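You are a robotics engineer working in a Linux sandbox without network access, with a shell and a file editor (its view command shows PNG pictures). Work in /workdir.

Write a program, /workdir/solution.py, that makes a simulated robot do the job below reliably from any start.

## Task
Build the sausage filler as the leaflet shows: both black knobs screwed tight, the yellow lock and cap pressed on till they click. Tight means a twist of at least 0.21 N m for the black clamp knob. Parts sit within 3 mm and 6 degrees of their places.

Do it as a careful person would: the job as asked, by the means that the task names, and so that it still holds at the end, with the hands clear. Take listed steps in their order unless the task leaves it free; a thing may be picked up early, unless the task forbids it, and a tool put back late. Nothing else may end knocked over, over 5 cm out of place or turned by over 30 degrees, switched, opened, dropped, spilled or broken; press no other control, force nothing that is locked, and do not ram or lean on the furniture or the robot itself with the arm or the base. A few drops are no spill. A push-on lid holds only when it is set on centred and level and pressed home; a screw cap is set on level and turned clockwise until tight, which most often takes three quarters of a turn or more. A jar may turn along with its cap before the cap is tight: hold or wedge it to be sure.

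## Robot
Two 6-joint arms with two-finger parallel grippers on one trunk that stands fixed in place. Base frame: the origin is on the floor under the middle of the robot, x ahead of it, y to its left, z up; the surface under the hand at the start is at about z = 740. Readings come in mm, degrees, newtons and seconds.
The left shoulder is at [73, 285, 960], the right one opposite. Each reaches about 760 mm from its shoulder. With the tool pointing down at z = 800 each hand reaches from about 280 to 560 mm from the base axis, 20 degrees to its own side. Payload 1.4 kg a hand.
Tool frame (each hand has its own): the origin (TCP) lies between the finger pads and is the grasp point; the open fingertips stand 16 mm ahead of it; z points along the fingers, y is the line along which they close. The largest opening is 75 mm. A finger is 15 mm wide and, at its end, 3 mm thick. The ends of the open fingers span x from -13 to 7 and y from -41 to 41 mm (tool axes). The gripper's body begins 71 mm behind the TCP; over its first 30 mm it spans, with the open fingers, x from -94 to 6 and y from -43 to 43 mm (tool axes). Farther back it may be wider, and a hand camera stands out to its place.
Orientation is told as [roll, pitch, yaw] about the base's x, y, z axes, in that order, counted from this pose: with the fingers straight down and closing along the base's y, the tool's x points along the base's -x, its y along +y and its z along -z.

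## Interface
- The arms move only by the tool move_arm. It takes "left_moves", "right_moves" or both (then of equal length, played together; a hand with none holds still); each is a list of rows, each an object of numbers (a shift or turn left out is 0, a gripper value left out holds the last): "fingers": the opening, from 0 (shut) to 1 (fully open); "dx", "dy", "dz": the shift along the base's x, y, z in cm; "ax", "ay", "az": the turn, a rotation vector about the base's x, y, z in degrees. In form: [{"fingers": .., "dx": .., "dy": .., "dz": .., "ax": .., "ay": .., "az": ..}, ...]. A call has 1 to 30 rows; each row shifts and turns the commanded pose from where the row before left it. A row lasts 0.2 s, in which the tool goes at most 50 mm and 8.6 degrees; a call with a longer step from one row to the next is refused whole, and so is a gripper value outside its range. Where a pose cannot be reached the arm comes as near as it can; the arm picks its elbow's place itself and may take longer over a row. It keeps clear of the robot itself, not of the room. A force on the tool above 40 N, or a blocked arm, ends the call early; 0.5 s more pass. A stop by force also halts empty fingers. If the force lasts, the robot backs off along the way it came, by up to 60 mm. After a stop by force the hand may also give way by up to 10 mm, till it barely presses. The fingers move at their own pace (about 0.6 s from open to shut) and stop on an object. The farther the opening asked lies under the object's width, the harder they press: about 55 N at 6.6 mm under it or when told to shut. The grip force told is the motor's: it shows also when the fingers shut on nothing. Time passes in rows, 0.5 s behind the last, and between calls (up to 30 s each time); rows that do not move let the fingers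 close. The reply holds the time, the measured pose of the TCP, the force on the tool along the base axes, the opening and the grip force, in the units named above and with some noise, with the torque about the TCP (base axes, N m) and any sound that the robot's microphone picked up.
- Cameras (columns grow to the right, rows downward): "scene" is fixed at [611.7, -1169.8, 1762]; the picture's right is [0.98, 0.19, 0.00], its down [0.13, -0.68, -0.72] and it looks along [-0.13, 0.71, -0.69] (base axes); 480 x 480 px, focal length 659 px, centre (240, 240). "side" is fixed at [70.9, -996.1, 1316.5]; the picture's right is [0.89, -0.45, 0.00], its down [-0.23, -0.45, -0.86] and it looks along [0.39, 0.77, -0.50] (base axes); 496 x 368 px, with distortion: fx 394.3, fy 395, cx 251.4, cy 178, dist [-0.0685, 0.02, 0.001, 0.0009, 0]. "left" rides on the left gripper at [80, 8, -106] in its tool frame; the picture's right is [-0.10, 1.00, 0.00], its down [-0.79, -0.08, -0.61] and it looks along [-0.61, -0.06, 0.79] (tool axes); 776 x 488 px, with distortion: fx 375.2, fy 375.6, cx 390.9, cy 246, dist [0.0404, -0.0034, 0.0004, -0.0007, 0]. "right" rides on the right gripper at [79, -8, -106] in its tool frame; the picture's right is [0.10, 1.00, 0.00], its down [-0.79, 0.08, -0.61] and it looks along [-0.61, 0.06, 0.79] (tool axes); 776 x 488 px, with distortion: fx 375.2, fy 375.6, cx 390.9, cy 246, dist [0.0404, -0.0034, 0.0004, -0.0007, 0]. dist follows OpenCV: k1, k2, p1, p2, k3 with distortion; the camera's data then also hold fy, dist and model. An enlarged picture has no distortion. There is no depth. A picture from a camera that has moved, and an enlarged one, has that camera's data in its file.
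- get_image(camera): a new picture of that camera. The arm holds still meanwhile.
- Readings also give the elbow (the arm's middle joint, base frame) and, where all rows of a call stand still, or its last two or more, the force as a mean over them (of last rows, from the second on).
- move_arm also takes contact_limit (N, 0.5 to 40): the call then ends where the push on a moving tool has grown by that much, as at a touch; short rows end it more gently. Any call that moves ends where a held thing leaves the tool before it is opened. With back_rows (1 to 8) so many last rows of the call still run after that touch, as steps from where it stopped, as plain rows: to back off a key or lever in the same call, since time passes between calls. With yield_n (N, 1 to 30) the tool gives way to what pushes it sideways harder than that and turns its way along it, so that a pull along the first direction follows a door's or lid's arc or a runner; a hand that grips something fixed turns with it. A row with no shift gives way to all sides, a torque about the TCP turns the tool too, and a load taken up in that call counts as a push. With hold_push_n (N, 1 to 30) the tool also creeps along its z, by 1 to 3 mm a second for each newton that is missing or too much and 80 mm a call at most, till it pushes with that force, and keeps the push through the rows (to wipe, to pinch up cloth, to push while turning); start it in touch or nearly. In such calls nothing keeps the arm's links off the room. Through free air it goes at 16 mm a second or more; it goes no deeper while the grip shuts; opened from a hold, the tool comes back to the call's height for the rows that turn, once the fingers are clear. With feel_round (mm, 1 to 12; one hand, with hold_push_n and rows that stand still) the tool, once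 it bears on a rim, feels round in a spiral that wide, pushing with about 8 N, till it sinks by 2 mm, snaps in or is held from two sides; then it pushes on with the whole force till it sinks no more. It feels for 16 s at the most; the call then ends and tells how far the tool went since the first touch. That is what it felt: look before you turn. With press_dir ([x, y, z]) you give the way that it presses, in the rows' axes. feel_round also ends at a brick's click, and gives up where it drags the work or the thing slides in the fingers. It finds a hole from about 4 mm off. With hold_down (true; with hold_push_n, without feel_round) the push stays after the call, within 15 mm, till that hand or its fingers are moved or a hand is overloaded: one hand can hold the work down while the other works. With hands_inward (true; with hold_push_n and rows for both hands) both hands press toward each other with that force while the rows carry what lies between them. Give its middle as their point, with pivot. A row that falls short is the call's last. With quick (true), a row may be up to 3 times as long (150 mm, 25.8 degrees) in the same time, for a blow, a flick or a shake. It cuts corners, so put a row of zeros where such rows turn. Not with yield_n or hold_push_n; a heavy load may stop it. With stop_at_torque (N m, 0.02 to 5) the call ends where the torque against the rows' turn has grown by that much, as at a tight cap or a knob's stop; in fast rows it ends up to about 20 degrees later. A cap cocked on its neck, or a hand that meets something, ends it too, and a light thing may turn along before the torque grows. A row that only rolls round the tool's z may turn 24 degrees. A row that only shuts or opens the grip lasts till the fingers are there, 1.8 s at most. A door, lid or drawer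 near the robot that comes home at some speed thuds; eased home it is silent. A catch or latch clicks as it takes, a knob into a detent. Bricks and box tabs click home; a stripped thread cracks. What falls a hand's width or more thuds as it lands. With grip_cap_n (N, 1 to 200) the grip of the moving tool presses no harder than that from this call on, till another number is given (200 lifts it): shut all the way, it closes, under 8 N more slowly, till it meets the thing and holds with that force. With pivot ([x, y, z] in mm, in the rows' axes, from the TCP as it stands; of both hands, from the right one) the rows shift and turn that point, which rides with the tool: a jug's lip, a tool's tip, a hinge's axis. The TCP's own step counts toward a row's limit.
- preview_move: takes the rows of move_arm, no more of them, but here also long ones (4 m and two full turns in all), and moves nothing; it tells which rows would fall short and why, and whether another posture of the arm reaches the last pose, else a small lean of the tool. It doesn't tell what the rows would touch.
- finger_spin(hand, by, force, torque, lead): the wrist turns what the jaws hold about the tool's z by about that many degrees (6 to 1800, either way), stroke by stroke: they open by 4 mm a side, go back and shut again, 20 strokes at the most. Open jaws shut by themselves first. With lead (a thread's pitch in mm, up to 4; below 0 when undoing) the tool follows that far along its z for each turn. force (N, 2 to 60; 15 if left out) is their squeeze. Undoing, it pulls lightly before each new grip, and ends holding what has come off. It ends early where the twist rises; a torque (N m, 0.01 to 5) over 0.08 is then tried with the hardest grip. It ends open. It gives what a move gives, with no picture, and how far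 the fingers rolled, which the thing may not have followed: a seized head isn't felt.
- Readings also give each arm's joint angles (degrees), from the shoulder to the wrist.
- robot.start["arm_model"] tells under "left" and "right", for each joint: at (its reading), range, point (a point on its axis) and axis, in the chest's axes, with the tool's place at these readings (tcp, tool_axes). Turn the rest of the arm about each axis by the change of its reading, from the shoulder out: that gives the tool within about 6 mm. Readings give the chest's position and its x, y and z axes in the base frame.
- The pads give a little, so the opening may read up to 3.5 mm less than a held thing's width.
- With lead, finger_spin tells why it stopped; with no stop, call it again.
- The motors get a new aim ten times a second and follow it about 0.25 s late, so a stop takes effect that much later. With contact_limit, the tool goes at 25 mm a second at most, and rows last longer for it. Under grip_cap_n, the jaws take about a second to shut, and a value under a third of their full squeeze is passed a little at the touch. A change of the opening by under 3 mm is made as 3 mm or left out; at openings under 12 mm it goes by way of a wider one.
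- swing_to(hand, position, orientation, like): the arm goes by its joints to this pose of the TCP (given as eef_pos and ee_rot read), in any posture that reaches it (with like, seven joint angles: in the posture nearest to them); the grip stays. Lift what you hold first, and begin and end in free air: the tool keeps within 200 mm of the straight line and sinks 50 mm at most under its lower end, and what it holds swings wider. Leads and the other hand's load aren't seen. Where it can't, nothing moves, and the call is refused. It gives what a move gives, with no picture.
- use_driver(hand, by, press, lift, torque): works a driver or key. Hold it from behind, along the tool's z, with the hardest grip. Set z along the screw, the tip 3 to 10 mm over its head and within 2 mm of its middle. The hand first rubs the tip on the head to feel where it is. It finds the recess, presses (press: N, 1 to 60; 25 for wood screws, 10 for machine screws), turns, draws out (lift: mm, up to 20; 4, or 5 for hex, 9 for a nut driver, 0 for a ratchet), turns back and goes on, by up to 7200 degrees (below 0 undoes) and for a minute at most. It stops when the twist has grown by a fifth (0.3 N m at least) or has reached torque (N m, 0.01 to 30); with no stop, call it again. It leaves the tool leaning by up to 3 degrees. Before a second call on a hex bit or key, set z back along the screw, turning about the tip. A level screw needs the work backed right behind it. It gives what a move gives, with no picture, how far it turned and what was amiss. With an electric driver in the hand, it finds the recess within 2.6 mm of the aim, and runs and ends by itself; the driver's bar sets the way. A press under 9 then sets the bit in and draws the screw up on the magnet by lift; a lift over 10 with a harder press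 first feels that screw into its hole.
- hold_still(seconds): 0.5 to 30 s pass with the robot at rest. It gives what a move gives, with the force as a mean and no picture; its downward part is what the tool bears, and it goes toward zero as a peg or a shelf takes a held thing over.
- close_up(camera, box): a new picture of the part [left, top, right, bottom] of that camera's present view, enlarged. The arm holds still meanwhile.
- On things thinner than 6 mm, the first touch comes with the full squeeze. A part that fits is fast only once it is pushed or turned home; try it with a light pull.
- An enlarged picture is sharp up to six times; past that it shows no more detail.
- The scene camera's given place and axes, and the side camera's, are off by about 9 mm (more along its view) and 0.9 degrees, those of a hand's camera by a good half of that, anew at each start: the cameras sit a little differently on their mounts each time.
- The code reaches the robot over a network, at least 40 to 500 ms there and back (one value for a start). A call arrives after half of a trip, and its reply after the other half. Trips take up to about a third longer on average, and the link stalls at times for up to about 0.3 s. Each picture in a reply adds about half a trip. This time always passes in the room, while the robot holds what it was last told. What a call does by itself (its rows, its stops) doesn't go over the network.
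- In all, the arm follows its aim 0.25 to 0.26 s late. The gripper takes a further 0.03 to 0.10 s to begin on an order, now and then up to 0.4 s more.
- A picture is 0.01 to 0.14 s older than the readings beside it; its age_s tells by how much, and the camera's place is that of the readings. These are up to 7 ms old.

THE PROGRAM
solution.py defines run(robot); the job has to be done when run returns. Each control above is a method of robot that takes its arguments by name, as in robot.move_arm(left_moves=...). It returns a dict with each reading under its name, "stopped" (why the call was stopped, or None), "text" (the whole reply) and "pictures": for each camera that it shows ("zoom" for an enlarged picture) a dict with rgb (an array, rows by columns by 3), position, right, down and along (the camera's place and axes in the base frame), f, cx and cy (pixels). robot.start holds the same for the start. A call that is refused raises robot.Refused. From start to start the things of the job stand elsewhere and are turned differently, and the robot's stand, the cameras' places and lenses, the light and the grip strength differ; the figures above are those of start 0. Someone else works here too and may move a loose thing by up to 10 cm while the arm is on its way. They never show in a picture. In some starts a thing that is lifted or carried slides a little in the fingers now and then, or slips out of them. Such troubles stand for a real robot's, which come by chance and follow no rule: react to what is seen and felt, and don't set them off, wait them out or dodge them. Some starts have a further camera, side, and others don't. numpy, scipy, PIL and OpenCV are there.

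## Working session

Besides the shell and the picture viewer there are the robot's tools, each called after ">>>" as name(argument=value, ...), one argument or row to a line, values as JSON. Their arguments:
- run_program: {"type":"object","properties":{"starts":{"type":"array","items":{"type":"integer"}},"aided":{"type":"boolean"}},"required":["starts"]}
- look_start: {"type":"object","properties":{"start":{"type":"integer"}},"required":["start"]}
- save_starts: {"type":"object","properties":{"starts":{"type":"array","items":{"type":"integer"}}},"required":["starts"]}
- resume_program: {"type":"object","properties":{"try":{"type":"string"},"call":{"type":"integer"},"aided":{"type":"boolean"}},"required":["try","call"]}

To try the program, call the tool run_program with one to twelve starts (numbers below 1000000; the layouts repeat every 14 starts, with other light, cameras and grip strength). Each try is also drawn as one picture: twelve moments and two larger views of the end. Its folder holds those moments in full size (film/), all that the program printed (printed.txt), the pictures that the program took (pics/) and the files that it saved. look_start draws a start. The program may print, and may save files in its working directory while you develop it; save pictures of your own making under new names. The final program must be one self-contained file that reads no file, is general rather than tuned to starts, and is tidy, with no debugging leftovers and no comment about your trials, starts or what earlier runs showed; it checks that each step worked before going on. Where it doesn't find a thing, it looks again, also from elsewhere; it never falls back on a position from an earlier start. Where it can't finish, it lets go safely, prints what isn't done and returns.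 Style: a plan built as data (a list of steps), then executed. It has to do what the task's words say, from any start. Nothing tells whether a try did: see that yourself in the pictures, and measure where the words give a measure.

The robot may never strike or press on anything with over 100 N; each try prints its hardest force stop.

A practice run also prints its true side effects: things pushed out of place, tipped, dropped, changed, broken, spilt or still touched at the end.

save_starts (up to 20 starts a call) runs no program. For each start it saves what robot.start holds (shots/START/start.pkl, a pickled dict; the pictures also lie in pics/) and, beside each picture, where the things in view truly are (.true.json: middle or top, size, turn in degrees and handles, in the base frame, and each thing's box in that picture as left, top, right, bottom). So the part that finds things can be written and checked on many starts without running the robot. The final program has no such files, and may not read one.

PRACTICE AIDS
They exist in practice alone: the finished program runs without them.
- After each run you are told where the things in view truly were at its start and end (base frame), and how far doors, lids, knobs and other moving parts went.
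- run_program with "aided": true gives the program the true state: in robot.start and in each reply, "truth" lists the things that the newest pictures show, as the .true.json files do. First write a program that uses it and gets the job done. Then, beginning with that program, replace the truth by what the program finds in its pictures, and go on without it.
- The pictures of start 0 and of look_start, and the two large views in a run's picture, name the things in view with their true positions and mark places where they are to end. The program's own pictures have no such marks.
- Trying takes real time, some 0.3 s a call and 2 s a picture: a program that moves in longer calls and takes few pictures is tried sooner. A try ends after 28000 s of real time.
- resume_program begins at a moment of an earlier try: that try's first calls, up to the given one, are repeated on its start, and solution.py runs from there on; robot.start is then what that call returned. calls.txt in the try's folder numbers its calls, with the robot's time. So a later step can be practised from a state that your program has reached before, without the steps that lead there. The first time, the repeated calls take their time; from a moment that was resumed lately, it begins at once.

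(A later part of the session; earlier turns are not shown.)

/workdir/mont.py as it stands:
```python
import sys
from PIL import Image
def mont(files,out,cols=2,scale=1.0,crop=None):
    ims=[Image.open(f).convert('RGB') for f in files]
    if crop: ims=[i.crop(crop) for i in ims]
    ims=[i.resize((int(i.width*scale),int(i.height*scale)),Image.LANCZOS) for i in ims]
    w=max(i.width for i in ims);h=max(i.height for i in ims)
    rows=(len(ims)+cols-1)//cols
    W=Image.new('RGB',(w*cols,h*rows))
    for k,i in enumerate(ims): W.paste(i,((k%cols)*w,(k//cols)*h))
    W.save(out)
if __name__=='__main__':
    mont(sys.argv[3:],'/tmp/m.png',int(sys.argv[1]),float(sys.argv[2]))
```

```bash
cd /workdir && cat src/m_skills.py src/n_plan.py dev/x1.py build.sh
```

```text
# ---------------------------------------------------------------- looking closely

def refit(views, body, others, reach, spins=(0,), level=False):
    """Corrects a body's pose that may be off by the reach. Gives the support of its edges, and their number."""
    view, tries = views[-1], []
    for spin in spins:
        start = Body(body.shape, body.at @ turn("z", spin))
        ray = start.middle - view.eye
        for step in [np.zeros(3), *slide(view, start, others, reach)[:3]]:
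            trial = Body(body.shape, shift(*step - level * ray * step[2] / ray[2]) @ start.at, body.slack)
            support, count = fit(views, [trial], others, (3, 1.5, 0.7, 0.5))[0]
            tries.append((support * count / (count + 12) - 0.006 * norm((trial.at - body.at)[:3, 3]), support, count, trial.at))
    _, support, count, body.at = max(tries, key=lambda item: item[0])
    return support, count


def nearest_turn(kind, at, wanted):
    """Of the poses that look like this one, the one that is turned most like the wanted one."""
    if kind.symmetry is ROUND:
        return at @ turn("z", bearing((inverse(at) @ wanted)[:, 0]))
    return min(at @ kind.symmetry, key=lambda other: norm(between(other, wanted)[3:]))


def box(body, margin):
    return carry(body.at, around(body.shape.middle, (body.shape.high - body.shape.low) / 2 + margin))


class Setback(Exception):
    """Something did not go as meant; the step may be tried again."""


# ---------------------------------------------------------------- the work

class Builder:
    """Does the steps of the plan."""

    def __init__(self, robot):
        self.rig, self.scene, self.watcher = Rig(robot), None, None
        self.arms = self.rig.arms

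    def do(self, step):
        getattr(self, step.action)(step)

    # ---- getting about

    def drive(self, arm, goal):
        """Brings an arm to these joint angles round all that is in its way. Tells whether there is such a way."""
        way = route(arm, goal, [*self.scene.obstacles(arm.held), Limb(self.rig.other(arm))])
        if way and not self.rig.follow({arm: joined(*way)}, 26 if arm.held else 34):
            raise Setback(f"the {arm.name} hand was stopped on its way")
        return way is not None

    def travel(self, arm, goal):
        """Brings an arm to these joint angles, the other one out of its way first."""
        other, self.watcher = self.rig.other(arm), None
        for mover, target in ((other, rest_posture(other)), (arm, goal)):
            if np.abs(mover.joints - target).max() > (5 if mover is other else 0.5) and not self.drive(mover, target):
                raise Setback(f"there is no free way for the {mover.name} hand")

    def glide(self, arm, tool, pace=10.0, **options):
        """Moves the tool along a straight line. Tells whether the move ran to its end."""
        path = straight(arm, arm.tool, tool)
        if headroom(path).min() < -1.5:
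            raise Setback(f"the {arm.name} hand cannot reach there")
        return self.rig.follow({arm: path}, pace, **options)

    def rise(self, arm, height, pace=10.0):
        """Lifts the tool straight up, as far as the arm allows."""
        path = arm.solve(np.array([shift(z=z) @ arm.tool for z in spaced(0, height, 5)]))
        path = path[np.minimum.accumulate(headroom(path)) > min(headroom(path[0]) - 0.5, 1)]
        return len(path) < 2 or self.rig.follow({arm: path}, pace, free=False)

    def settle(self, arm, tool, point, tolerance, tries=6):
        """Corrects the joints' stick and slip till a point of the tool stands over its goal."""
        for _ in range(tries):
            miss, twist = carry(tool, point) - carry(arm.tool, point), between(arm.tool, tool)[3:]
            coarse = norm(miss) > 2.5 or abs(miss[2]) > 1.8 or norm(twist[:2]) > 1.3
            if not coarse and norm(miss[:2]) < tolerance and abs(twist[2]) < 0.9:
                return
            goal = arm.solve(tool)
            if not coarse and abs(twist[2]) < 0.9:
                rates, goal = arm.rates(arm.joints, point)[3:5], arm.joints
                goal[3:5] += np.linalg.solve(rates[:, :2] @ rates[:, :2].T + 0.3 * np.eye(2), rates[:, :2] @ miss[:2])
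            if not self.rig.follow({arm: np.array([arm.joints, goal])}, 5) or norm(arm.force) > 25:
                raise Setback(f"the {arm.name} hand meets something")

    # ---- seeing

    def survey(self, step):
        """Learns the arms' errors and finds all things."""
        measure_cameras(self.rig)
        for offset in (0, 12):
            shots = sweep(self.rig, offset)
            spot = spot_base(shots)
            if spot is not None:
                self.scene = Scene(calibrate_on_base(self.rig, spot))
                self.scene.take_in(shots)
                return
        raise Failed("the base is not to be seen")

    def sight(self, arm, part, views, reach):
        """Adds a close view of a lying part and corrects its pose. Tells whether it is there."""
        views.append(self.rig.look(arm, box(part, reach)))
        spins = (0, 22, 45, 67) if part.kind is PISTON and len(views) == 1 else (0,)
        seen = Body(part.shape, part.at, (4, 4, 2, 0.2, 0.2, 8))
        support, count = refit(views, seen, self.scene.bodies(part), reach, spins, True)
        if support > 0.5 and count > 25:
            part.at = nearest_turn(part.kind, seen.at, part.at)
        return support > 0.5 and count > 25

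    def sight_held(self, arm, reach):
        """Corrects the held part's pose in the fingers. Tells whether it was made out."""
        view = View(self.rig.picture(arm, box(arm.held, reach)), Body(None, arm.mount))
        back = inverse(arm.tool)
        others = [Body(body.shape, back @ body.at) for body in (*arm.hand(), *self.scene.bodies(arm.held))]
        seen = Body(arm.held.shape, arm.grip, (1.5, 0.5, 1.5, 1, 3, 1))
        support, count = refit([view], seen, others, reach)
        if support > 0.55 and count > 20:
            arm.hold(arm.held, arm.tool @ seen.at)
        return support > 0.55 and count > 20

    def watch(self, arm, spot, sink):
        """Brings the other hand's camera to where it sees this hand's work, if there is such a place."""
        watcher = self.rig.other(arm)
        if watcher.opening > 5:
            self.rig.fingers(watcher, 0)
        for post in watch_posts(watcher, arm, self.scene, carry(self.scene.base.at, spot), sink)[:4]:
            if self.drive(watcher, post):
                self.watcher = watcher
                return

    def compare(self, arm, part, spot):
        """Looks at the work and at a part by it, most closely round a spot, and corrects both poses.

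        Tells whether both were made out.
        """
        scene, rig = self.scene, self.rig
        close = around(carry(scene.base.at, spot), np.array([1, 1, 0.5]) * min(part.shape.reach + 8, 50))
        views = [rig.look(arm), rig.look(arm, close)]
        work, seen = scene.work(), Body(part.shape, part.at, (1, 1, 1, 1, 1, 1) if part is arm.held else (3, 3, 3, 3, 3, 4))
        others = [*arm.hand(), Body(HOUSING, arm.tool), *(body for body in scene.loose if body is not part)]
        moved = copy.copy(work)
        support, count = refit(views[:1], moved, [seen, *others], 10)
        work.at = moved.at if support > 0.62 and count > 100 else work.at
        camera, step = Body(None, np.eye(4)), np.zeros(3)
        if self.watcher:
            far = [rig.look(self.watcher, np.vstack([box(scene.base, 0), box(part, 0)])), rig.look(self.watcher, close)]
            moved = Body(work.shape, work.at, (5, 5, 5, 0.4, 0.4, 0.7))
            refit(far[:1], moved, [seen, *others], 16)
            camera = far[0].camera = far[1].camera = Body(None, work.at @ inverse(moved.at) @ far[0].camera.at)
            moved = Body(part.shape, seen.at, (2, 2, 2, 1, 1, 1))
            refit(far, moved, [work, *others], 9)
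            views, step, camera.slack = views + far, moved.middle - seen.middle, (5, 5, 5, 0.4, 0.4, 0.4)
        starts, tries = (work.at, camera.at, seen.at), []
        for share in (0, 1) if norm(step) > 1 else (0,):
            work.at, camera.at = (shift(*(share - 1) * step) @ at for at in starts[:2])
            seen.at = shift(*share * step) @ starts[2]
            supports = fit(views, [work, seen], others, (3, 1.5, 0.8, 0.5))
            tries.append((supports[0][0] + supports[1][0], supports, work.at, seen.at))
        _, supports, at_work, at_part = max(tries, key=lambda item: item[0])
        if min(support for support, _ in supports) < 0.5 or min(count for _, count in supports) < 25:
            return False
        scene.move_base(at_work)
        if part is arm.held:
            arm.hold(part, at_part)
        else:
            part.at = nearest_turn(part.kind, at_part, part.at)
        return True

    # ---- taking and setting down

    def take(self, part, move):
        """Picks a part up. Tells whether it lay as the move expects; if not, the move has to be planned anew."""
        arm, grip, views = move.arm, move.grip, []
        part.at = move.source
        self.rig.fingers(arm, grip.opening)
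        self.travel(arm, arm.solve(shift(z=HOVER) @ part.at @ grip.tool))
        if not self.sight(arm, part, views, 16):
            raise Setback(f"the {part.kind.name} is not where it was")
        change = between(move.source, part.at)
        if norm(change[:3]) > 12 or norm(change[3:]) > 7:
            return False
        self.glide(arm, shift(z=16) @ part.at @ grip.tool)
        self.sight(arm, part, views, 5)
        self.settle(arm, shift(z=16) @ part.at @ grip.tool, np.zeros(3), 2.0, 2)
        self.glide(arm, part.at @ grip.tool, 6)
        self.settle(arm, part.at @ grip.tool, np.zeros(3), 2.2, 3)
        self.rig.fingers(arm, 0 if grip.opening > grip.width else grip.width + 12)
        if abs(arm.opening - grip.width + 1.5) > 4:
            raise Setback(f"the fingers missed the {part.kind.name}")
        slip = between(inverse(arm.tool) @ part.at, inverse(grip.tool)) * (0, 1, 0, 1, 0, 1)
        arm.hold(part, arm.tool @ nudged(inverse(arm.tool) @ part.at, slip))
        self.rise(arm, HOVER)
        if not self.sight_held(arm, 6) or abs(arm.opening - grip.width + 1.5) > 4:
            raise Setback(f"the {part.kind.name} is not in the fingers")
        return True

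    def let_go(self, arm, grip, height):
        arm.held = None
        self.glide(arm, arm.tool, free=False)
        self.rig.fingers(arm, freed(grip))
        self.rise(arm, height)

    def lay_down(self, move):
        arm = move.arm
        goal = move.goal @ move.grip.tool
        self.travel(arm, arm.solve(shift(z=HOVER) @ goal))
        self.glide(arm, shift(z=TABLE - 2 - carry(goal @ arm.grip, arm.held.shape.skin)[:, 2].min()) @ goal, 6, free=False)
        part = arm.held
        self.let_go(arm, move.grip, HOVER)
        part.at = move.goal
        if not self.sight(arm, part, [], 16):
            raise Setback(f"the {part.kind.name} is not where it was laid")

    def park(self, part, taken, seat=None, rise=0.0):
        for _ in range(3):
            move = plan_parking(self.arms, self.scene, part, taken, self.scene.obstacles(), seat, rise)
            if move is None:
                raise Setback(f"the {part.kind.name} cannot be moved")
            if self.take(part, move):
                return self.lay_down(move)
        raise Setback(f"the {part.kind.name} does not keep still")

    def fetch(self, step):
        """Takes a part for a step in such a way that it can be built in. Gives the move."""
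        scene, rise = self.scene, step.entries[0] + 14
        for _ in range(5):
            seat = scene.base.at @ shift(z=step.release) @ step.seat
            parts = [part for part in scene.loose if part.kind is step.kind]
            if not parts:
                raise Setback(f"the {step.kind.name} is not to be seen")
            moves = [(plan_move(self.arms, part, seat, rise, scene.obstacles(), scene.obstacles(part)), part) for part in parts]
            move, part = min(moves, key=lambda item: item[0].cost if item[0] else np.inf)
            if move is None:
                self.park(part, footprint(scene.base, 40), seat, rise)
            elif self.take(part, move):
                return move
        raise Setback(f"the {step.kind.name} cannot be taken")

    # ---- fitting

    def tool_for(self, arm, seat, height):
        return self.scene.base.at @ shift(z=height) @ seat @ inverse(arm.grip)

    def offset(self, part, seat):
        """Where a part is from its seat, in the base's axes."""
        return between(seat, inverse(self.scene.base.at) @ part.at)

    def engage(self, arm, seat, entry, depth):
        """Sets the held part into an opening that begins at the entry's height; tries anew where it lands on the rim."""
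        part = arm.held
        for _ in range(10):
            self.compare(arm, part, seat[:3, 3] + entry * UP)
            self.settle(arm, self.tool_for(arm, seat, entry + 2.5), arm.grip[:3, 3], 0.7)
            self.glide(arm, self.tool_for(arm, seat, depth), 2, free=False, force=-3 * UP)
            offset = self.offset(part, seat)
            if offset[2] < max(entry - 3.5, depth + 1.5) and norm(offset[:2]) < 2.5:
                return
            self.glide(arm, self.tool_for(arm, seat, entry + 4), 3, free=False)
        raise Setback(f"the {part.kind.name} does not go in")

    def lower(self, arm, seat, height):
        """Slides the engaged part down to that height."""
        for push in (2, 5, 9):
            aside = self.scene.base.at[:3, :2] @ self.offset(arm.held, seat)[:2]
            self.glide(arm, shift(*aside / 2) @ self.tool_for(arm, seat, height), 5, free=False, force=-push * UP)
            if self.offset(arm.held, seat)[2] < height + 2:
                return

    def insert(self, arm, step, seat):
        """Lowers the held part onto its seat."""
        spot = seat[:3, 3] + step.entries[0] * UP
        self.travel(arm, arm.solve(self.tool_for(arm, seat, step.entries[0] + 14)))
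        self.sight_held(arm, 8)
        self.watch(arm, spot, step.entries[0] + 14)
        self.compare(arm, arm.held, spot)
        self.glide(arm, self.tool_for(arm, seat, step.entries[0] + 5), 4)
        for entry, after in zip(step.entries, (*step.entries[1:], None)):
            self.engage(arm, seat, entry, max(entry - 7, step.stop))
            self.lower(arm, seat, after + 5 if after else step.stop)

    def fit_part(self, step):
        move = self.fetch(step)
        arm, seat = move.arm, shift(z=-step.release) @ inverse(self.scene.base.at) @ move.goal
        self.insert(arm, step, seat)
        part = arm.held
        self.compare(arm, part, seat[:3, 3])
        self.let_go(arm, move.grip, 30)
        part.at = self.scene.base.at @ seat
        self.compare(arm, part, seat[:3, 3] + part.shape.high[2] * UP)
        part.seat = seat


# ---------------------------------------------------------------- the plan

@dataclass
class Step:
    """A step of the leaflet: the part, its seat on the base, and the heights over it at which it has to find its way in."""
    action: str
    kind: Kind = None
    seat: np.ndarray = None
    entries: tuple = ()
    stop: float = 0.0

    @property
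    def release(self):
        return max(self.stop, 2.5)


PLAN = [
    Step("survey"),
    Step("fit_part", NOZZLE, shift(0, -56.5, 34) @ turn("x", 90), (43,)),
    Step("fit_part", LOCK, shift(0, -58.95, SOCKET_TOP), (7,), 2.0),
    Step("fit_part", RING, shift(z=CUP_FLOOR), (12,), 5.5),
    Step("fit_part", BARREL, shift(z=CUP_FLOOR + 4), (8,)),
    Step("fit_part", PISTON, shift(z=CUP_FLOOR + 4), (110,)),
    Step("fit_part", BRIDGE, shift(z=171), (67, 32)),
    Step("fit_part", WASHER, shift(ROD_X, 0, 181), (22,)),
    Step("fit_part", WASHER, shift(-ROD_X, 0, 181), (22,)),
    Step("fit_part", KNOB, shift(ROD_X, 0, 185), (18,), 14.0),
    Step("fit_part", KNOB, shift(-ROD_X, 0, 185), (18,), 14.0),
    Step("fit_part", WHEEL, shift(z=212), (26, 16)),
    Step("fit_part", CAP, shift(z=227), (11,), 4.0),
]
def experiment(b, first):
    for k in range(first, 9):
        LAST['k'] = k
        try: b.do(PLAN[k])
        except Setback as e:
            log('SKIP', e); print('skip', k, e)
            if any(a.held for a in b.arms): raise
        checkpoint(b, k + 1)
#!/bin/bash
# build.sh            -> final program;  build.sh dev/xN.py [try call] -> harness with that experiment
cd /workdir
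if [ -z "$1" ]; then cat src/*.py > solution.py; else
  cat src/*.py dev/harness.py $1 > solution.py
  if [ -n "$2" ]; then echo "RESUME = ('$2', $3)" >> solution.py; else echo "RESUME = None" >> solution.py; fi
fi
python3 -m py_compile solution.py && wc -l solution.py
```

```bash
cd /workdir && cat dev/harness.py dev/traces.py dev/off.py dev/lg.sh dev/frames.py dev/pick.py; ls runs | tail -20
```

```text
# ================================================================ dev harness
import os, pickle, time, sys, traceback
exec(open('/workdir/dev/pick.py').read())
np.set_printoptions(precision=1, suppress=True, linewidth=200)
LOG = open('log.txt', 'w'); DEPTH = [0]; SPY = [None]
NAMES = {'nozzle': 'filling nozzle', 'yellow lock': 'yellow nozzle lock', 'blue ring': 'blue sealing ring', 'barrel': 'filler barrel',
         'piston': 'piston', 'red bridge': 'red bridge', 'washer': 'nylon washer', 'black knob': 'black clamp knob',
         'hand wheel': 'hand wheel', 'yellow cap': 'yellow spindle cap'}


def log(*a):
    s = SPY[0]
    print('%4d %6.1f %s%s' % (s.n, s.clock, ' ' * DEPTH[0], ' '.join('%.2f' % x if isinstance(x, float) else str(x) for x in a)), file=LOG, flush=True)


class Spy:
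    def __init__(self, robot, n):
        self._r, self.start, self.n, self.clock, self.truth, self.replies = robot, robot.start, n, robot.start.get('clock', 0.0), None, open('replies.txt', 'w')

    def watch(self):
        seen = vars(self).setdefault('seen', {})
        for t in self.truth or []:
            old = seen.get(t['name'])
            if old is not None and norm(np.subtract(old, t['centre'])[:2]) > 15 and t['name'] not in ('nylon washer', 'black clamp knob') and max(old[2], t['centre'][2]) - min(old[2], t['centre'][2]) < 3 and abs(old[2] - seen.get('z' + t['name'])) < 3:
                log('MOVED', t['name'], old, t['centre'])
            seen[t['name']] = t['centre']; seen.setdefault('z' + t['name'], t['centre'][2])

    def __getattr__(self, name):
        f = getattr(self._r, name)

        def g(**kw):
            r = f(**kw); self.n += 1; self.clock = r.get('clock', self.clock); self.truth = r.get('truth', self.truth); self.watch()
            if 'left_force' in r:
                opts = {k: v for k, v in kw.items() if 'moves' not in k}
                print(self.n, name, opts, r['text'].split('truth')[0][:1500], file=self.replies, flush=True)
                extra = [l for l in r['text'].split('\n') if l and not l.startswith(('left_', 'right_', 'clock', 'chest', 'truth')) and 'joints allow' not in l and not l.startswith('stops so far')]
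                if r['stopped'] or name != 'move_arm' or set(opts) or extra:
                    log('!', name, opts, ' / '.join(extra)[:400])
            return r
        return g


def true_of(name, near=None):
    c = [t for t in (SPY[0].truth or []) if t['name'] == name]
    return c and min(c, key=lambda t: 0 if near is None else norm(np.array(t['centre']) - near))


def true_base():
    t = true_of('sausage filler base')
    return t and shift(*t['centre'][:2], TABLE) @ turn('z', t['yaw']) @ shift(0, 5)


def tell(self, part):
    """estimate against truth, absolute and relative to the base"""
    t, b = true_of(NAMES[part.kind.name], part.middle), true_base()
    if not t: return 'no truth'
    s = 'err %s' % (part.middle - t['centre'])
    if b is not None and len(b):
        s += ' on base est %s true %s' % (carry(inverse(self.scene.base.at), part.middle), carry(inverse(b), t['centre']))
    return s + ' tilt %.1f/%s yaw %.1f/%.1f' % (lean(part.at), t.get('tilt'), bearing(part.at[:, 0]), t['yaw'])


def rel(self, part):
    t, b = true_of(NAMES[part.kind.name], part.middle), true_base()
    if not t or not len(b): return 'no truth'
    e = carry(inverse(self.scene.base.at), part.middle); u = carry(inverse(b), t['centre'])
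    return 'true %s relerr %s base %s tilt %.1f/%s yaw %.1f/%.0f' % (u, e - u, between(b, self.scene.base.at)[[0, 1, 2, 5]], lean(part.at), t.get('tilt'), bearing((inverse(self.scene.base.at) @ part.at)[:, 0]), wrap(t['yaw'] - bearing(b[:, 0])))


def snap(tag, view, bodies, others=()):
    cv2.imwrite('ov/%04d_%s.jpg' % (SPY[0].n, tag), drawn_on(view, bodies, others))


def drawn_on(view, bodies, others):
    im = np.clip((np.exp(view.tone) - 25) * 1.2, 0, 255).astype(np.uint8)
    for b in bodies:
        t = Trace(view, b, (*bodies, *others))
        for u, v in t.project()[1] if len(t.contours) else ():
            cv2.circle(im, (int(u * 16), int(v * 16)), 16, (0, 255, 0), -1, cv2.LINE_AA, 4)
    os.makedirs('ov', exist_ok=True)
    return im[::-1, ::-1, ::-1]


def brief(x):
    if isinstance(x, Arm): return x.name
    if isinstance(x, Part): return x.kind.name
    if isinstance(x, Step): return '%s %s' % (x.action, x.kind and x.kind.name)
    if isinstance(x, Move): return 'Move(%s tilt %.0f->%.0f cost %.1f%s)' % (x.arm.name, 180 - lean(x.source @ x.grip.tool), 180 - lean(x.goal @ x.grip.tool), x.cost, ' rough' * x.grip.rough)
    if isinstance(x, np.ndarray): return str(x[:3, 3]) if x.shape == (4, 4) else str(x) if x.size < 8 else '.'
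    if isinstance(x, (list, dict, Grip)): return '.'
    return '%.2f' % x if isinstance(x, float) else str(x)[:60]


def trace(name, after=None, quiet=False):
    if not hasattr(Builder, name): return
    f = getattr(Builder, name)

    def g(self, *a, **k):
        head = ' '.join([name, *map(brief, a), *('%s=%s' % (n, brief(v)) for n, v in k.items())])
        if not quiet: log(head)
        DEPTH[0] += 1
        try: r = f(self, *a, **k)
        finally: DEPTH[0] -= 1
        if quiet or after: log(head if quiet else '=' + name, '->', brief(r), after(self, *a) if after else '')
        return r
    setattr(Builder, name, g)


_fit = fit
LAST = {}


def fit(views, bodies, others=(), reaches=(3, 1.5, 0.7)):
    r = _fit(views, bodies, others, reaches); LAST['fit'] = (views, bodies, others, r); return r


_refit = refit


def refit(views, body, others, *a, **k):
    r = _refit(views, body, others, *a, **k); LAST['fit'] = (views, [body], others, [r]); return r


def shown(tag):
    views, bodies, others, r = LAST['fit']; snap(tag, views[-1], bodies, others); return 'sup %.2f/%d' % r[0]


def state(arm): return 'q %s F %s' % (arm.joints.round(), arm.force.round())
def moved(self, arm, tool, *_): return 'miss %s F %s' % (between(arm.tool, tool), arm.force.round())


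def base_err(self):
    b = true_base()
    return 'base err %s' % between(b, self.scene.base.at) if b is not None and len(b) else ''


_learn = Arm.learn
LAG = open('lag.txt', 'w')


def learn(self):
    print(SPY[0].n, self.side, 0 if self.held is None else self.held.kind.weight, *np.r_[self.reading, self.aim - self.reading, self.push, self.driven, self.sag, self.moved].round(3), file=LAG, flush=True)
    _learn(self)


Arm.learn = learn
_aims = Arm.aims


def aims(self, path, force=(0, 0, 0)):
    self.moved = path[-1] - self.joints
    return _aims(self, path, force)


Arm.aims = aims
exec(open('/workdir/dev/traces.py').read())


def checkpoint(b, k):
    dump(dict(arms=b.arms, rest={n: v for n, v in vars(b).items() if n not in ('rig', 'arms', 'views')}, k=k), 'state_%d.pkl' % SPY[0].n)
    log('#### checkpoint before step', k, 'cpu %.0f' % time.process_time())


def run(robot):
    first = 0
    spy = SPY[0] = Spy(robot, RESUME[1] if RESUME else 0)
    if RESUME:
        D = undump('/workdir/runs/%s/state_%d.pkl' % RESUME); b = Builder.__new__(Builder); b.rig = Rig.__new__(Rig)
        b.rig.robot, b.rig.heard = spy, ''; b.arms = b.rig.arms = D['arms']; b.watcher = None; vars(b).update(D['rest']); first = D['k']
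    else:
        b = Builder(spy)
    try:
        experiment(b, first)
    except Exception as e:
        log('CRASH', traceback.format_exc()); print('CRASH', repr(e)[:200]); checkpoint(b, LAST.get('k', first))
    print('calls', spy.n, 'clock %.0f cpu %.0f' % (spy.clock, time.process_time()))


def steps(b, first, last=99):
    for k in range(first, min(len(PLAN), last)):
        LAST['k'] = k
        b.do(PLAN[k]); checkpoint(b, k + 1)
for n in ('do','survey','fetch','park','lay_down','insert','fit_part','press_home','screw','drag','recover','look_again','clear_way'): trace(n)
trace('drive', lambda s, arm, *a: state(arm), True)
trace('glide', moved, True)
trace('settle', moved, True)
trace('take', lambda s, part, move: 'opening %.1f' % move.arm.opening)
trace('sight', lambda s, arm, part, *a: shown('sight') + ' ' + tell(s, part), True)
trace('sight_held', lambda s, arm, *a: shown('held') + ' open %.1f ' % arm.opening + tell(s, arm.held), True)
def shown4(tag):
    views, bodies, others, r = LAST['fit']
    ims = [drawn_on(v, bodies, others) for v in views]; ims += [ims[0] * 0] * (4 - len(ims))
    cv2.imwrite('ov/%04d_%s.jpg' % (SPY[0].n, tag), np.vstack([np.hstack(ims[:2]), np.hstack(ims[2:])]))
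    return 'sup ' + ' '.join('%.2f/%d' % x for x in r)
trace('compare', lambda s, arm, part, *a: shown4('cmp') + ' ' + rel(s, part), True)
trace('let_go', None, True)
trace('engage', lambda s, arm, seat, *a: 'offset %s' % s.offset(arm.held, seat))
trace('lower', lambda s, arm, seat, *a: 'offset %s' % s.offset(arm.held, seat))
# offline helpers
import glob, json, pickle, os, sys, time
for f in sorted(glob.glob('/workdir/src/[a-y]_*.py')): exec(compile(open(f).read(),f,'exec'))
np.set_printoptions(precision=2, suppress=True, linewidth=170)
from PIL import Image
def loadpic(stem):
    p=json.load(open(stem+'.json')); p['rgb']=np.array(Image.open(stem+'.png').convert('RGB')); return p
def overlay(view,bodies,others=(),scale=1,rot=True,gain=1.0,box=None):
    im=cv2.resize(np.clip((np.exp(view.tone)-25)*float(gain),0,255).astype(np.uint8),None,fx=scale,fy=scale,interpolation=cv2.INTER_CUBIC)
    for b in bodies:
        t=Trace(view,b,(*bodies,*others))
        if len(t.contours)==0: continue
        for u,v in (t.project()[1]+0.5)*scale-0.5: cv2.circle(im,(int(u*16),int(v*16)),16,(0,255,0),-1,cv2.LINE_AA,4)
    if box is not None: im=im[int(box[1]*scale):int(box[3]*scale),int(box[0]*scale):int(box[2]*scale)]
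    return im[::-1,::-1] if rot else im
def sheet(ims,cols=2,out='/tmp/m.png',scale=1):
    w=max(i.shape[1] for i in ims);h=max(i.shape[0] for i in ims)
    W=Image.new('RGB',(w*cols,h*((len(ims)+cols-1)//cols)))
    for k,i in enumerate(ims): W.paste(Image.fromarray(np.ascontiguousarray(i)),((k%cols)*w,(k//cols)*h))
    if scale!=1: W=W.resize((int(W.width*scale),int(W.height*scale)),Image.LANCZOS)
    W.save(out)
def dimfit(make,d,keys,pairs,free,reaches=(2,1,0.6,0.4),others=()):
    """pairs: list of (view, body); all bodies get shape make(d); free: bodies with slack"""
    from scipy.optimize import least_squares
    for reach in reaches:
        sh=make(d); tr=[]
        for v,b in pairs:
            b.shape=sh; t=Trace(v,b,(b,*others)); t.eye=carry(inverse(b.at),v.eye); allc=sh.contours(t.eye)
            t.mask=v.sees(carry(b.at,allc[:,:3]),(b,*others))
            if t.mask.sum()<4: continue
            t.search(reach); _,miss,_,w=t.misfit(0.5*reach); _,px,_,n=t.project()
            t.n=n; t.e=px+n*(miss*t.scale)[:,None]; t.w=np.sqrt(w); tr.append(t)
        a0=[b.at for b in free]; x0=np.array([d[k] for k in keys],float); nf=6*len(free)
        sl=np.concatenate([b.slack for b in free])
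        def res(x):
            for i,b in enumerate(free): b.at=nudged(a0[i],x[6*i:6*i+6])
            dd=dict(d); dd.update(zip(keys,x[nf:])); s=make(dd); r=[0.3*x[:nf]/sl,0.05*(x[nf:]-x0)]
            for t in tr:
                c=s.contours(t.eye)
                if len(c)!=len(t.mask): r.append(np.zeros(len(t.w))); continue
                c=c[t.mask]
                r.append(t.w*((t.view.project(carry(t.body.at,c[:,:3]))[0]-t.e)*t.n).sum(1))
            return np.concatenate(r)
        s=least_squares(res,np.r_[np.zeros(nf),x0],loss='soft_l1',f_scale=0.7,diff_step=None,max_nfev=8); r=res(s.x)
        d.update(zip(keys,s.x[nf:].tolist()))
    for v,b in pairs: b.shape=make(d)
    print({k:round(d[k],2) for k in keys},'rms px %.2f'%np.sqrt(np.mean(r**2)))

def load_run(path):
    D=pickle.load(open(path+'/log.pkl','rb')); arms={}
    for l in D['log']:
        if l['h'] not in arms:
            a=arms[l['h']]=Arm.__new__(Arm); a.name=l['h']; a.side=1 if l['h']=='left' else -1; a.offsets=np.zeros(6); a.root=np.eye(4); a.mount=a.seen_mount=l['mount']; a.opening=l['opening']; a.held=None
    return D,arms
def mkview(arms,l):
    a=arms[l['h']]; a.sensed=l['sensed']; a.opening=l['opening']; return a.view(l['pic'])

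def load_cal(st):
    D,arms=load_run(f'runs/012_start{st}'); c,B=pickle.load(open('dev/cal012.pkl','rb'))[st]
    for h,a in arms.items(): a.offsets,a.mount,a.root=c[h]
    return D,arms,B

def load_survey(st):
    import glob as g
    D=pickle.load(open(g.glob(f'/workdir/runs/01[67]_start{st}/survey.pkl')[0],'rb')); arms={}
    for v in D['arms']:
        a=Arm.__new__(Arm); vars(a).update(v); a.push=np.zeros(6); arms[a.name]=a
    return arms,[(arms[h],q,p) for h,q,p in D['shots']],D['base']
LAYOUTS=pickle.load(open('/workdir/dev/layouts.pkl','rb'))
def nameof(t):
    if hasattr(t,'kind'): return t.kind.name
    for k,v in globals().items():
        if v is getattr(t,'shape',0): return k
    return type(t).__name__
def why(arm,joints,opening,obstacles,load=None):
    own = hand_skin(opening) if load is None else np.vstack([hand_skin(opening), load])
    L=link_points(arm,joints); P=np.vstack([carry(arm.tools(joints),own),L]); rest=np.r_[np.zeros(len(own)-len(HAND_MARGINS)),np.full(len(L),LINK_RADIUS+5)]
    R=[(t.gaps(P)-np.r_[HAND_MARGINS,rest],nameof(t)) for t in (Body(STAND,np.eye(4)),*obstacles)]+[(P[:,2]-TABLE-np.r_[TABLE_MARGINS,rest],'table')]
    g,n=min(R,key=lambda r:r[0].min()); k=g.argmin()
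    return '%s %.1f at %s'%(n,g[k],own[k].round() if k<len(own) else 'link%d'%(k-len(own)))
import collections
def why_take(arms,S,part,rough=True,n=6):
    C=collections.Counter()
    for arm in arms:
        grips=[g for g in part.kind.grips if rough or not g.rough]; src=part.at@part.kind.symmetry
        H=hold_costs(arm,grips,src,HOVER)
        for g,h in zip(grips,H):
            for k in np.flatnonzero(np.isfinite(h)):
                T=src[k]@g.tool
                if has_room(arm,T,g.opening,HOVER,S.obstacles()): C[arm.name,'ok','rough'*g.rough]+=1
                else:
                    J=arm.solve(np.array([shift(z=z)@T for z in spaced(0,HOVER,14)])); j=clearance(arm,J,g.opening,S.obstacles()).argmin()
                    C[arm.name,why(arm,J[j],g.opening,S.obstacles()).rsplit(' at',1)[0].rsplit(' ',1)[0]]+=1
    return C.most_common(12)
def why_seat(arms,S,part,seat,rise):
    C=collections.Counter()
    for arm in arms:
        grips=[g for g in part.kind.grips if not g.rough]; src=seat@part.kind.symmetry
        H=hold_costs(arm,grips,src,rise); ob=S.obstacles(part)
        for g,h in zip(grips,H):
            for k in np.flatnonzero(np.isfinite(h)):
                T=src[k]@g.tool
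                if has_room(arm,T,freed(g),rise,ob): C[arm.name,'ok',round(180-lean(T))]+=1
                else:
                    J=arm.solve(np.array([shift(z=z)@T for z in spaced(0,rise,14)])); j=clearance(arm,J,freed(g),ob).argmin()
                    C[arm.name,why(arm,J[j],freed(g),ob).rsplit(' at',1)[0].rsplit(' ',1)[0]]+=1
    return C.most_common(12)
#!/bin/bash
# lg.sh run from to [width]
awk -v a=$2 -v b=$3 '$1>=a && $1<=b' /workdir/runs/$1/log.txt | grep -vE '^ *[0-9]+ +[0-9.]+ +(line_up|engage|lower|insert|fetch|fit_part) ' | sed -E 's/ -> None//; s/ +/ /g; s/\[ /[/g; s/ \]/]/g; s/ on base//; s/ free=False//; s/\.0?([] ])/\1/g' | cut -c1-${4:-200}
import sys,glob
from PIL import Image
# frames.py run cx cy half idx...
run=sys.argv[1]; cx,cy,h=map(int,sys.argv[2:5]); F=sorted(glob.glob(f'/workdir/runs/{run}/film/*')); I=list(map(int,sys.argv[5:]))
W=Image.new('RGB',(700*min(2,len(I)),700*((len(I)+1)//2)))
for k,n in enumerate(I):
    i=Image.open(F[n]).convert('RGB').crop((cx-h,cy-h,cx+h,cy+h)).resize((700,700),Image.LANCZOS).point(lambda v:int(255*(v/255)**0.7)); W.paste(i,((k%2)*700,(k//2)*700))
W.save('/tmp/m.png')
import pickle as _pk
def _named():
    g=globals(); d={k:v for k,v in g.items() if isinstance(v,(Kind,Shape)) or (isinstance(v,type) and v.__name__==k and k in('Arm','Scene','Part','Body','Boards','Move','Grip','Group','View','Shape','Step'))}
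    d.update({'shape '+k:v.shape for k,v in list(d.items()) if isinstance(v,Kind)}); return d
def dump(obj,path):
    ids={id(v):k for k,v in _named().items()}
    class P(_pk.Pickler):
        def persistent_id(self,o): return ids.get(id(o))
    with open(path,'wb') as f: P(f).dump(obj)
def undump(path):
    d=_named()
    class U(_pk.Unpickler):
        def persistent_load(self,k): return d[k]
    with open(path,'rb') as f: return U(f).load()
016_start1
016_start2
016_start3
016_start4
016_start5
016_start6
017_start10
017_start11
017_start12
017_start13
017_start7
017_start8
017_start9
018_start2
018_start3
018_start7
019_start11
019_start3
019_start7
020_start11
```

View /workdir/start0/pics/000_scene.png

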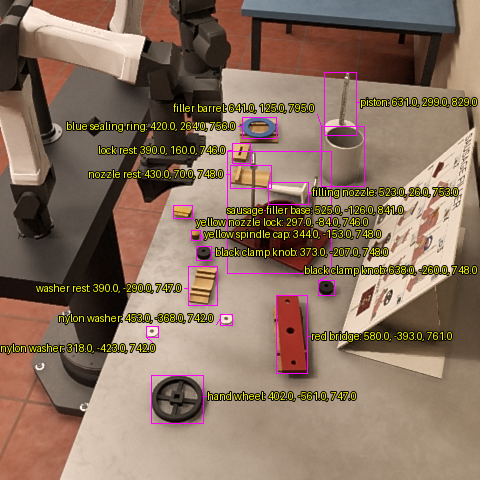

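```bash
cd /workdir && cat dev/dims.py | head -90; ls runs/020_start11 runs/020_start11/ov runs/020_start11/pics | head -80
```

```text
exec(open('dev/off.py').read())
def sq(x,y,z,n=8):
    c=[(x,y,z),(-x,y,z),(-x,-y,z),(x,-y,z)]
    return np.vstack([line(a,b,n) for a,b in zip(c,c[1:]+c[:1])])
def posts(x,y,z0,z1,n=6): return np.vstack([line((a*x,b*y,z0),(a*x,b*y,z1),n) for a in (1,-1) for b in (1,-1)])
def C(r,z,n=48,at=(0,0)): return circle(r,z,at,n)
_line=line
def line(a,b,count=None,facing=(0,0,0)): return _line(a,b,count or 10,facing)
M={}
def nozzle(d):
    a,b,t,k,kz,c=d['a'],d['b'],d['t'],d['k'],d['kz'],d['c']; E=[]
    for z,zz in ((0,kz),(t,t-kz)):
        E+=[line((-a,b,z),(a,b,z)),line((a,b,z),(a,-d['b2']+k,z)),line((-a,b,z),(-a,-d['b2']+k,z)),line((a,-d['b2']+k,z),(-a,-d['b2']+k,z))]
    E+=[line((s*a,b,0),(s*a,b,t),4) for s in (1,-1)]
    return Shape([Block((-a+.2,-b+2,0.2),(a-.2,b-.2,t-.2)),Tube(d['r1']-.2,t,d['z1']),Tube(d['r2']-.2,t,d['L']),Tube((d['r2']+d['r1'])/2-.2,t,(d['z1']+d['z2'])/2)],
      E+[C(d['r2'],d['L'],24),C(d['r3'],d['L'],24)],
      [(0,0,t,d['z1'],d['r1'],d['r1']),(0,0,d['z1'],d['z2'],d['r1'],d['r2']),(0,0,d['z2'],d['L'],d['r2'],d['r2'])])
M['filling nozzle']=(nozzle,dict(a=17.8,b=17.8,b2=18,t=4.8,c=.5,k=1.5,kz=1,r1=10.5,r2=8.1,r3=6.1,z1=20,z2=70,L=90),[turn('x',90)@shift(z=-45),turn('z',180)@turn('x',90)@shift(z=-45)],'a b b2 t r1 r2 r3 z1 z2 L')
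def lock(d):
    x,y,h,c=d['x'],d['y'],d['h'],d['c']; tx,ty,tl,tc,o=d['tx'],d['ty'],d['tl'],d['tc'],d['o']
    return Shape([Block((-x+.2,-y+.2,.2),(x-.2,y-.2,h-c)),Block((-x+c,-y+c,.2),(x-c,y-c,h-.1)),Block((-tx+.2,o-ty+.2,-tl+tc),(tx-.2,o+ty-.2,0))],
      [sq(x,y,0),sq(x,y,h-c),sq(x-c,y-c,h),posts(x,y,0,h-c),sq(tx,ty,-tl+tc)+np.r_[0,o,np.zeros(7)],sq(tx-tc,ty-tc,-tl)+np.r_[0,o,np.zeros(7)],posts(tx,ty,-tl+tc,0,4)+np.r_[0,o,np.zeros(7)]])
M['yellow nozzle lock']=(lock,dict(x=20,y=6.5,h=20,c=1.5,tx=18,ty=2.5,tl=7,tc=1,o=0),[turn('z',a)@turn('x',s*90)@shift(z=-6.5) for s in (1,-1) for a in (0,90)],'x y h c tx ty tl tc o')
def piston(d):
    return Shape([Tube(d['r']-.1,0,d['h']),Tube(d['rb']-.1,0,d['hb']),Tube(d['rs']-.5,0,d['z1']),Block((-d['s']+.2,-d['s']+.2,0),(d['s']-.2,d['s']-.2,d['z2'])),Tube(d['rp']-.1,0,d['top']-1)],
      [C(d['r'],d['h']),C(d['r'],d['h0']),C(d['rb'],d['hb'],24),sq(d['s'],d['s'],d['z2'],4),sq(d['s']-1,d['s']-1,d['z2']+1,4),posts(d['s'],d['s'],d['z1'],d['z2'],6),C(d['rt'],d['top'],12)],
      [(0,0,d['hb']+3,d['z1']-3,d['rs'],d['rs']),(0,0,d['z2']+1,d['top']-1,d['rp'],d['rp'])])
M['piston']=(piston,dict(r=41,h=15,h0=1.5,rb=12.2,hb=24,rs=6.6,z1=154,s=4.5,z2=168,rp=3.5,rt=2.7,top=179.5),[shift(z=-89.5)],'r h h0 rb hb rs s z2 rp rt top')
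def barrel(d):
    return Shape([Tube(d['r']-.1,0,d['h']-d['c'],d['ri']+.1),Tube(d['rt']-.1,0,d['h'],d['ri']+.1)],[C(d['r'],d['h']-d['c'],72),C(d['rt'],d['h'],72),C(d['ri'],d['h'],72),C(d['r'],d['c0'],72)],[(0,0,3,d['h']-3,d['r'],d['r'])])
M['filler barrel']=(barrel,dict(r=45,rt=43.8,ri=42,h=110,c=1.2,c0=1),[shift(z=-55)],'r rt ri h c c0')
def wheel(d):
    h=d['h'];sp=[]
    for k in range(4):
        R=turn('z',90*k)[:3,:3]
        sp+=[line(R@(d['a'],s*d['w'],d['zs']),R@(d['ri'],s*d['w'],d['zs'])) for s in (1,-1)]
    return Shape([Tube(d['r']-.1,0,h-d['c'],d['ri']+.1),Tube(d['rt']-.1,0,h,d['ri']+.1),Block((-d['a']+.1,-d['a']+.1,0),(d['a']-.1,d['a']-.1,d['hh']-.1))],
     [C(d['r'],h-d['c']),C(d['rt'],h),C(d['ri'],h),C(d['r'],d['c0']),C(d['ri'],d['c1']),sq(d['a'],d['a'],d['hh']),sq(d['b'],d['b'],d['hh']),*sp])
M['hand wheel']=(wheel,dict(r=45,rt=42,ri=35,h=14,c=2.5,c0=1,c1=0,a=10.5,b=5.2,hh=14,w=3.5,zs=9),[shift(z=-7)],'r rt ri h c c0 c1 a b hh w zs')
def cap(d): return Shape([Tube(d['r']-.1,0,d['h'])],[C(d['r'],0),C(d['r'],d['h'])],[(0,0,0,d['h'],d['r'],d['r'])])
M['yellow spindle cap']=(cap,dict(r=9,h=15.5),[shift(z=-8)],'r h')
def knob(d): return Shape([Tube(d['r']-.1,d['z0'],d['h'])],[C(d['r'],d['z0']),C(d['r'],d['h']),C(d['ri'],d['h'],24)],[(0,0,d['z0'],d['h'],d['rw'],d['rw'])])
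M['black clamp knob']=(knob,dict(r=15,rw=15.2,z0=3,h=17,ri=4.3),[shift(z=-8.3)],'r rw z0 h ri')
def ringy(d): return Shape([Tube(d['r']-.1,0,d['h'],d['ri']+.1)],[C(d['r'],0),C(d['r'],d['h']),C(d['ri'],d['h']),C(d['ri'],0)])
M['blue sealing ring']=(ringy,dict(r=45,ri=29,h=4),[shift(z=-2)],'r ri h')
M['nylon washer']=(ringy,dict(r=12,ri=4.5,h=4),[shift(z=-2)],'r ri h')
def bridge(d):
    x,y,h=d['x'],d['y'],d['h']
    return Shape([Block((-x+.1,-y+.1,0),(x-.1,y-.1,h-.1))],[sq(x,y,d['z0'],20),sq(x,y,h,20),posts(x,y,0,h,4),C(d['rc'],h,24),C(d['rh'],h,24,(d['hx'],0)),C(d['rh'],h,24,(-d['hx'],0))])
M['red bridge']=(bridge,dict(x=88,y=22,h=10,z0=0,rc=7,rh=4.75,hx=72),[shift(z=-5)],'x y h rc rh hx')
L=[]
for st in (0,1,2,5,6,7,10,12):
    D,arms,B=load_cal(st); L+=[(st,arms,l) for l in D['log'] if l['kind']=='part' and l['truth']['name'] in sys.argv[1:]]
for name in sys.argv[1:]:
    make,d,stances,keys=M[name]; G={}
    for st,arms,l in L:
        if l['truth']['name']==name and (l['truth']['tilt'] in (0,7,90)): G.setdefault((st,tuple(l['truth']['centre'])),[]).append((mkview(arms,l),l['truth']))
    pairs=[]; free=[]
    for key,vs in list(G.items())[:8]:
        t=vs[0][1]; best=None
        for S in stances:
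            at=shift(*t['centre'])@turn('z',t['yaw'])@S
            if name=='filling nozzle':
                ax=np.cross(at[:3,2],UP); at=nudged(shift(*t['centre']),np.r_[0,0,0,-7*ax])@turn('z',t['yaw'])@S
            cams=[v.camera.at for v,_ in vs]; b=Body(make(d),at,None); sc=0
            for v,_ in vs:
                v.camera=Body(None,v.camera.at,(1.5,1.5,.7,.25,.25,.25)); v.camera.at=shift(*-slide(v,b,[],7)[0])@v.camera.at
            b.slack=(.5,.5,.4,.3,.3,1.5); s=fit([v for v,_ in vs],[b],reaches=(2,1,.7))[0]
            if best is None or s[0]>best[0]: best=(s[0],b,[v.camera for v,_ in vs])
            for (v,_),c in zip(vs,cams): v.camera=Body(None,c)
        print(key,round(best[0],2),end='; ')
        if best[0]<0.3: continue
        free.append(best[1])
        for (v,_),c in zip(vs,best[2]): v.camera=c; pairs.append((v,best[1])); free.append(c)
    print()
    shp=make(d); 
    class Keep(Body):
        pass
    dimfit(make,d,keys.split(),pairs,free,reaches=(2,1.2,.7,.5))
    ims=[]
    for v,b in pairs[:8]:
        (u,w),dd=v.project(b.middle); h=b.shape.reach*v.focal[0]/dd; k=190/h
        im=overlay(v,[b],scale=k,rot=False,gain=2 if 'wheel' in name or 'knob' in name else 1); Mx=np.array([[-1,0,190+u*k],[0,-1,190+w*k]]); ims.append(cv2.warpAffine(im,Mx,(380,380)))
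    sheet(ims[:4] ,4,out='/tmp/dim_%s.png'%name.split()[-1])
    print(name,'support',[round(fit([v],[Body(b.shape,b.at)],reaches=(.7,))[0][0],2) for v,b in pairs])
runs/020_start11:
calls.txt
film
film.png
lag.txt
log.txt
ov
pics
printed.txt
replies.txt
solution.py
state_129.pkl
state_224.pkl
state_90.pkl

runs/020_start11/ov:
0093_sight.jpg
0095_sight.jpg
0104_held.jpg
0108_work.jpg
0109_held.jpg
0115_work.jpg
0116_held.jpg
0123_work.jpg
0124_held.jpg
0128_work.jpg
0129_sight.jpg
0132_sight.jpg
0135_sight.jpg
0137_sight.jpg
0143_held.jpg
0146_work.jpg
0147_held.jpg
0150_work.jpg
0151_held.jpg
0156_work.jpg
0157_held.jpg
0164_work.jpg
0165_held.jpg
0169_work.jpg
0170_held.jpg
0175_work.jpg
0176_held.jpg
0181_work.jpg
0182_held.jpg
0186_work.jpg
0187_held.jpg
0196_work.jpg
0197_held.jpg
0206_work.jpg
0207_held.jpg
0215_work.jpg
0216_held.jpg

runs/020_start11/pics:
116_zoom.json
116_zoom.png
120_zoom.json
120_zoom.png
123_zoom.json
123_zoom.png
133_zoom.json
133_zoom.png
137_right.json
137_right.png
138_zoom.json
138_zoom.png
139_zoom.json
139_zoom.png
144_right.json
144_right.png
145_zoom.json
145_zoom.png
146_zoom.json
146_zoom.png
153_right.json
153_right.png
154_zoom.json
154_zoom.png
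155_zoom.json
```

```bash
cd /workdir && python3 mont.py 2 0.8 runs/020_start11/ov/0135_sight.jpg runs/020_start11/ov/0143_held.jpg runs/020_start11/ov/0147_held.jpg runs/020_start11/ov/0157_held.jpg && dev/lg.sh 020_start11 129 160 220
```

```text
 129 298.4 sight right barrel  6 -> True sup 0.83/206 err [3.2 -2.7 -0.2] est [0.1 -1.1 112] true [0.2 -0 110] tilt 0.2/0 yaw 1.8/-9.0
 129 298.4 #### checkpoint before step 5 cpu 8
 129 298.4 do fit_part piston
 129 298.4 take piston Move(right tilt 27->26 cost 1.9)
 131 305.9 travel right [30.8 32.1 81.6 40.7 93 7.4] q [31 32 81 40 93 7] F [-6 -4 -2]
 132 305.9 sight right piston  16 -> True sup 0.79/137 err [3.1 -0.5 0.4] est [-174.2 52.2 91.6] true [-173.2 49.1 89] tilt 1.5/0 yaw 97.5/9.0
 132 305.9 =take -> False opening 55.8
 132 305.9 take piston Move(right tilt 28->26 cost 1.9)
 134 309.8 travel right [31.2 31.4 83.1 39 93.5 8] q [31 32 83 39 94 8] F [6 5 1]
 135 309.8 sight right piston  16 -> True sup 0.84/140 err [2.9 -1.3 0.2] est [-173.4 52 91.5] true [-173.2 49.1 89] tilt 1.7/0 yaw 9.5/9.0
 136 313.3 glide right [459.9 -60.7 886.9] -> True miss [-0.3 -1.5 -3.5 -0.7 0.1 0.3] F [7 5 -0]
 137 313.3 sight right piston  5 -> True sup 0.63/298 err [2.5 -1.2 0.3] est [-173.5 51.6 91.5] true [-173.2 49.1 89] tilt 1.8/0 yaw 8.2/9.0
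 138 316 settle right [459.5 -60.6 887] [0 0 0] 2.00 2 miss [-0.7 0.3 -1.1 0.1 0.4 -0.2] F [0 -1 3]
 139 318.5 glide right [459.5 -60.6 871] 6 -> True miss [-0.2 -1.6 -4.3 -0.3 0.4 -0.2] F [1 -1 3]
 140 320.2 settle right [459.5 -60.6 871] [0 0 0] 2.20 3 miss [-0.6 0.6 -0.3 0 0.1 0.1] F [-1 -0 2]
 143 324.6 sight_held right 6 -> True sup 0.69/140 open 13.3 err [2.8 -1.9 2.8] est [-171 49.6 129] true [-171.3 47 124] tilt 0.6/1 yaw 9.0/9.0
 143 324.6 =take -> True opening 13.3
 144 332.1 travel right [9.4 8.9 82 62.8 86.4 -7.1] q [9 9 82 63 86 -7] F [0 0 0]
 146 332.1 sight_work right [0 0 177.1] -> True sup 0.55/77 base err [7.4 -0.7 -1.6 -0.2 -0.1 2.2]
 147 332.1 sight_held right 5 -> True sup 0.62/137 open 13.3 err [2.2 -2.5 2.7] est [2.6 -4 273.3] true [0.2 1 269] tilt 0.7/1 yaw 4.2/3.0
 148 336.7 settle right [421 -233.1 1043.2] [54.9 0.4 115.4] 2 miss [0.4 1.1 0.6 -0.1 -0.1 0.1] F [7 -0 2]
 148 336.7 =line_up offset [0.9 -0.8 117.4 -0.1 0.1 -0.1]
 150 336.7 sight_work right [0 0 171.6] -> False sup 0.51/86 base err [7.4 -0.7 -1.6 -0.2 -0.1 2.2]
 151 336.7 sight_held right 5 -> True sup 0.62/137 open 13.3 err [2.3 -2.8 2.5] est [1.1 -0.8 266.1] true [-1.7 4.1 262] tilt 0.3/0 yaw 4.7/3.0
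 152 340.7 settle right [421 -233.1 1037.3] [55 0.3 114.9] 0.70 miss [0.8 -0.6 -0.4 0.1 0.2 -0] F [7 0 2]
 152 340.7 =line_up offset [-0.3 -0.3 112.9 0.2 -0.1 0]
 153 343.8 glide right [421.1 -233.1 1027.8] 2 force=[-0 -0 -3] -> True miss [0.5 -2.7 -5.9 -1 1 -0.1] F [4 1 7]
 154 346.7 glide right [421 -233.1 1038.8] 3 -> True miss [0.7 2 2.1 0.3 -0.1 0.2] F [-7 -1 -8]
 156 346.7 sight_work right [0 0 171.6] -> False sup 0.49/112 base err [7.4 -0.7 -1.6 -0.2 -0.1 2.2]
 157 346.7 sight_held right 5 -> True sup 0.62/137 open 13.3 err [1.9 -2.1 2.9] est [2.4 -0.3 260.4] true [0.3 5 256] tilt 0.5/0 yaw 4.1/2.0
 160 353.9 settle right [420.8 -233.2 1037.3] [54.9 0.3 115] 0.70 miss [-0.1 -0.7 0.8 0.2 0.1 -0.2] F [6 0 0]
 160 353.9 =line_up offset [-0.4 0.3 111.7 0 -0.2 0.2]
```

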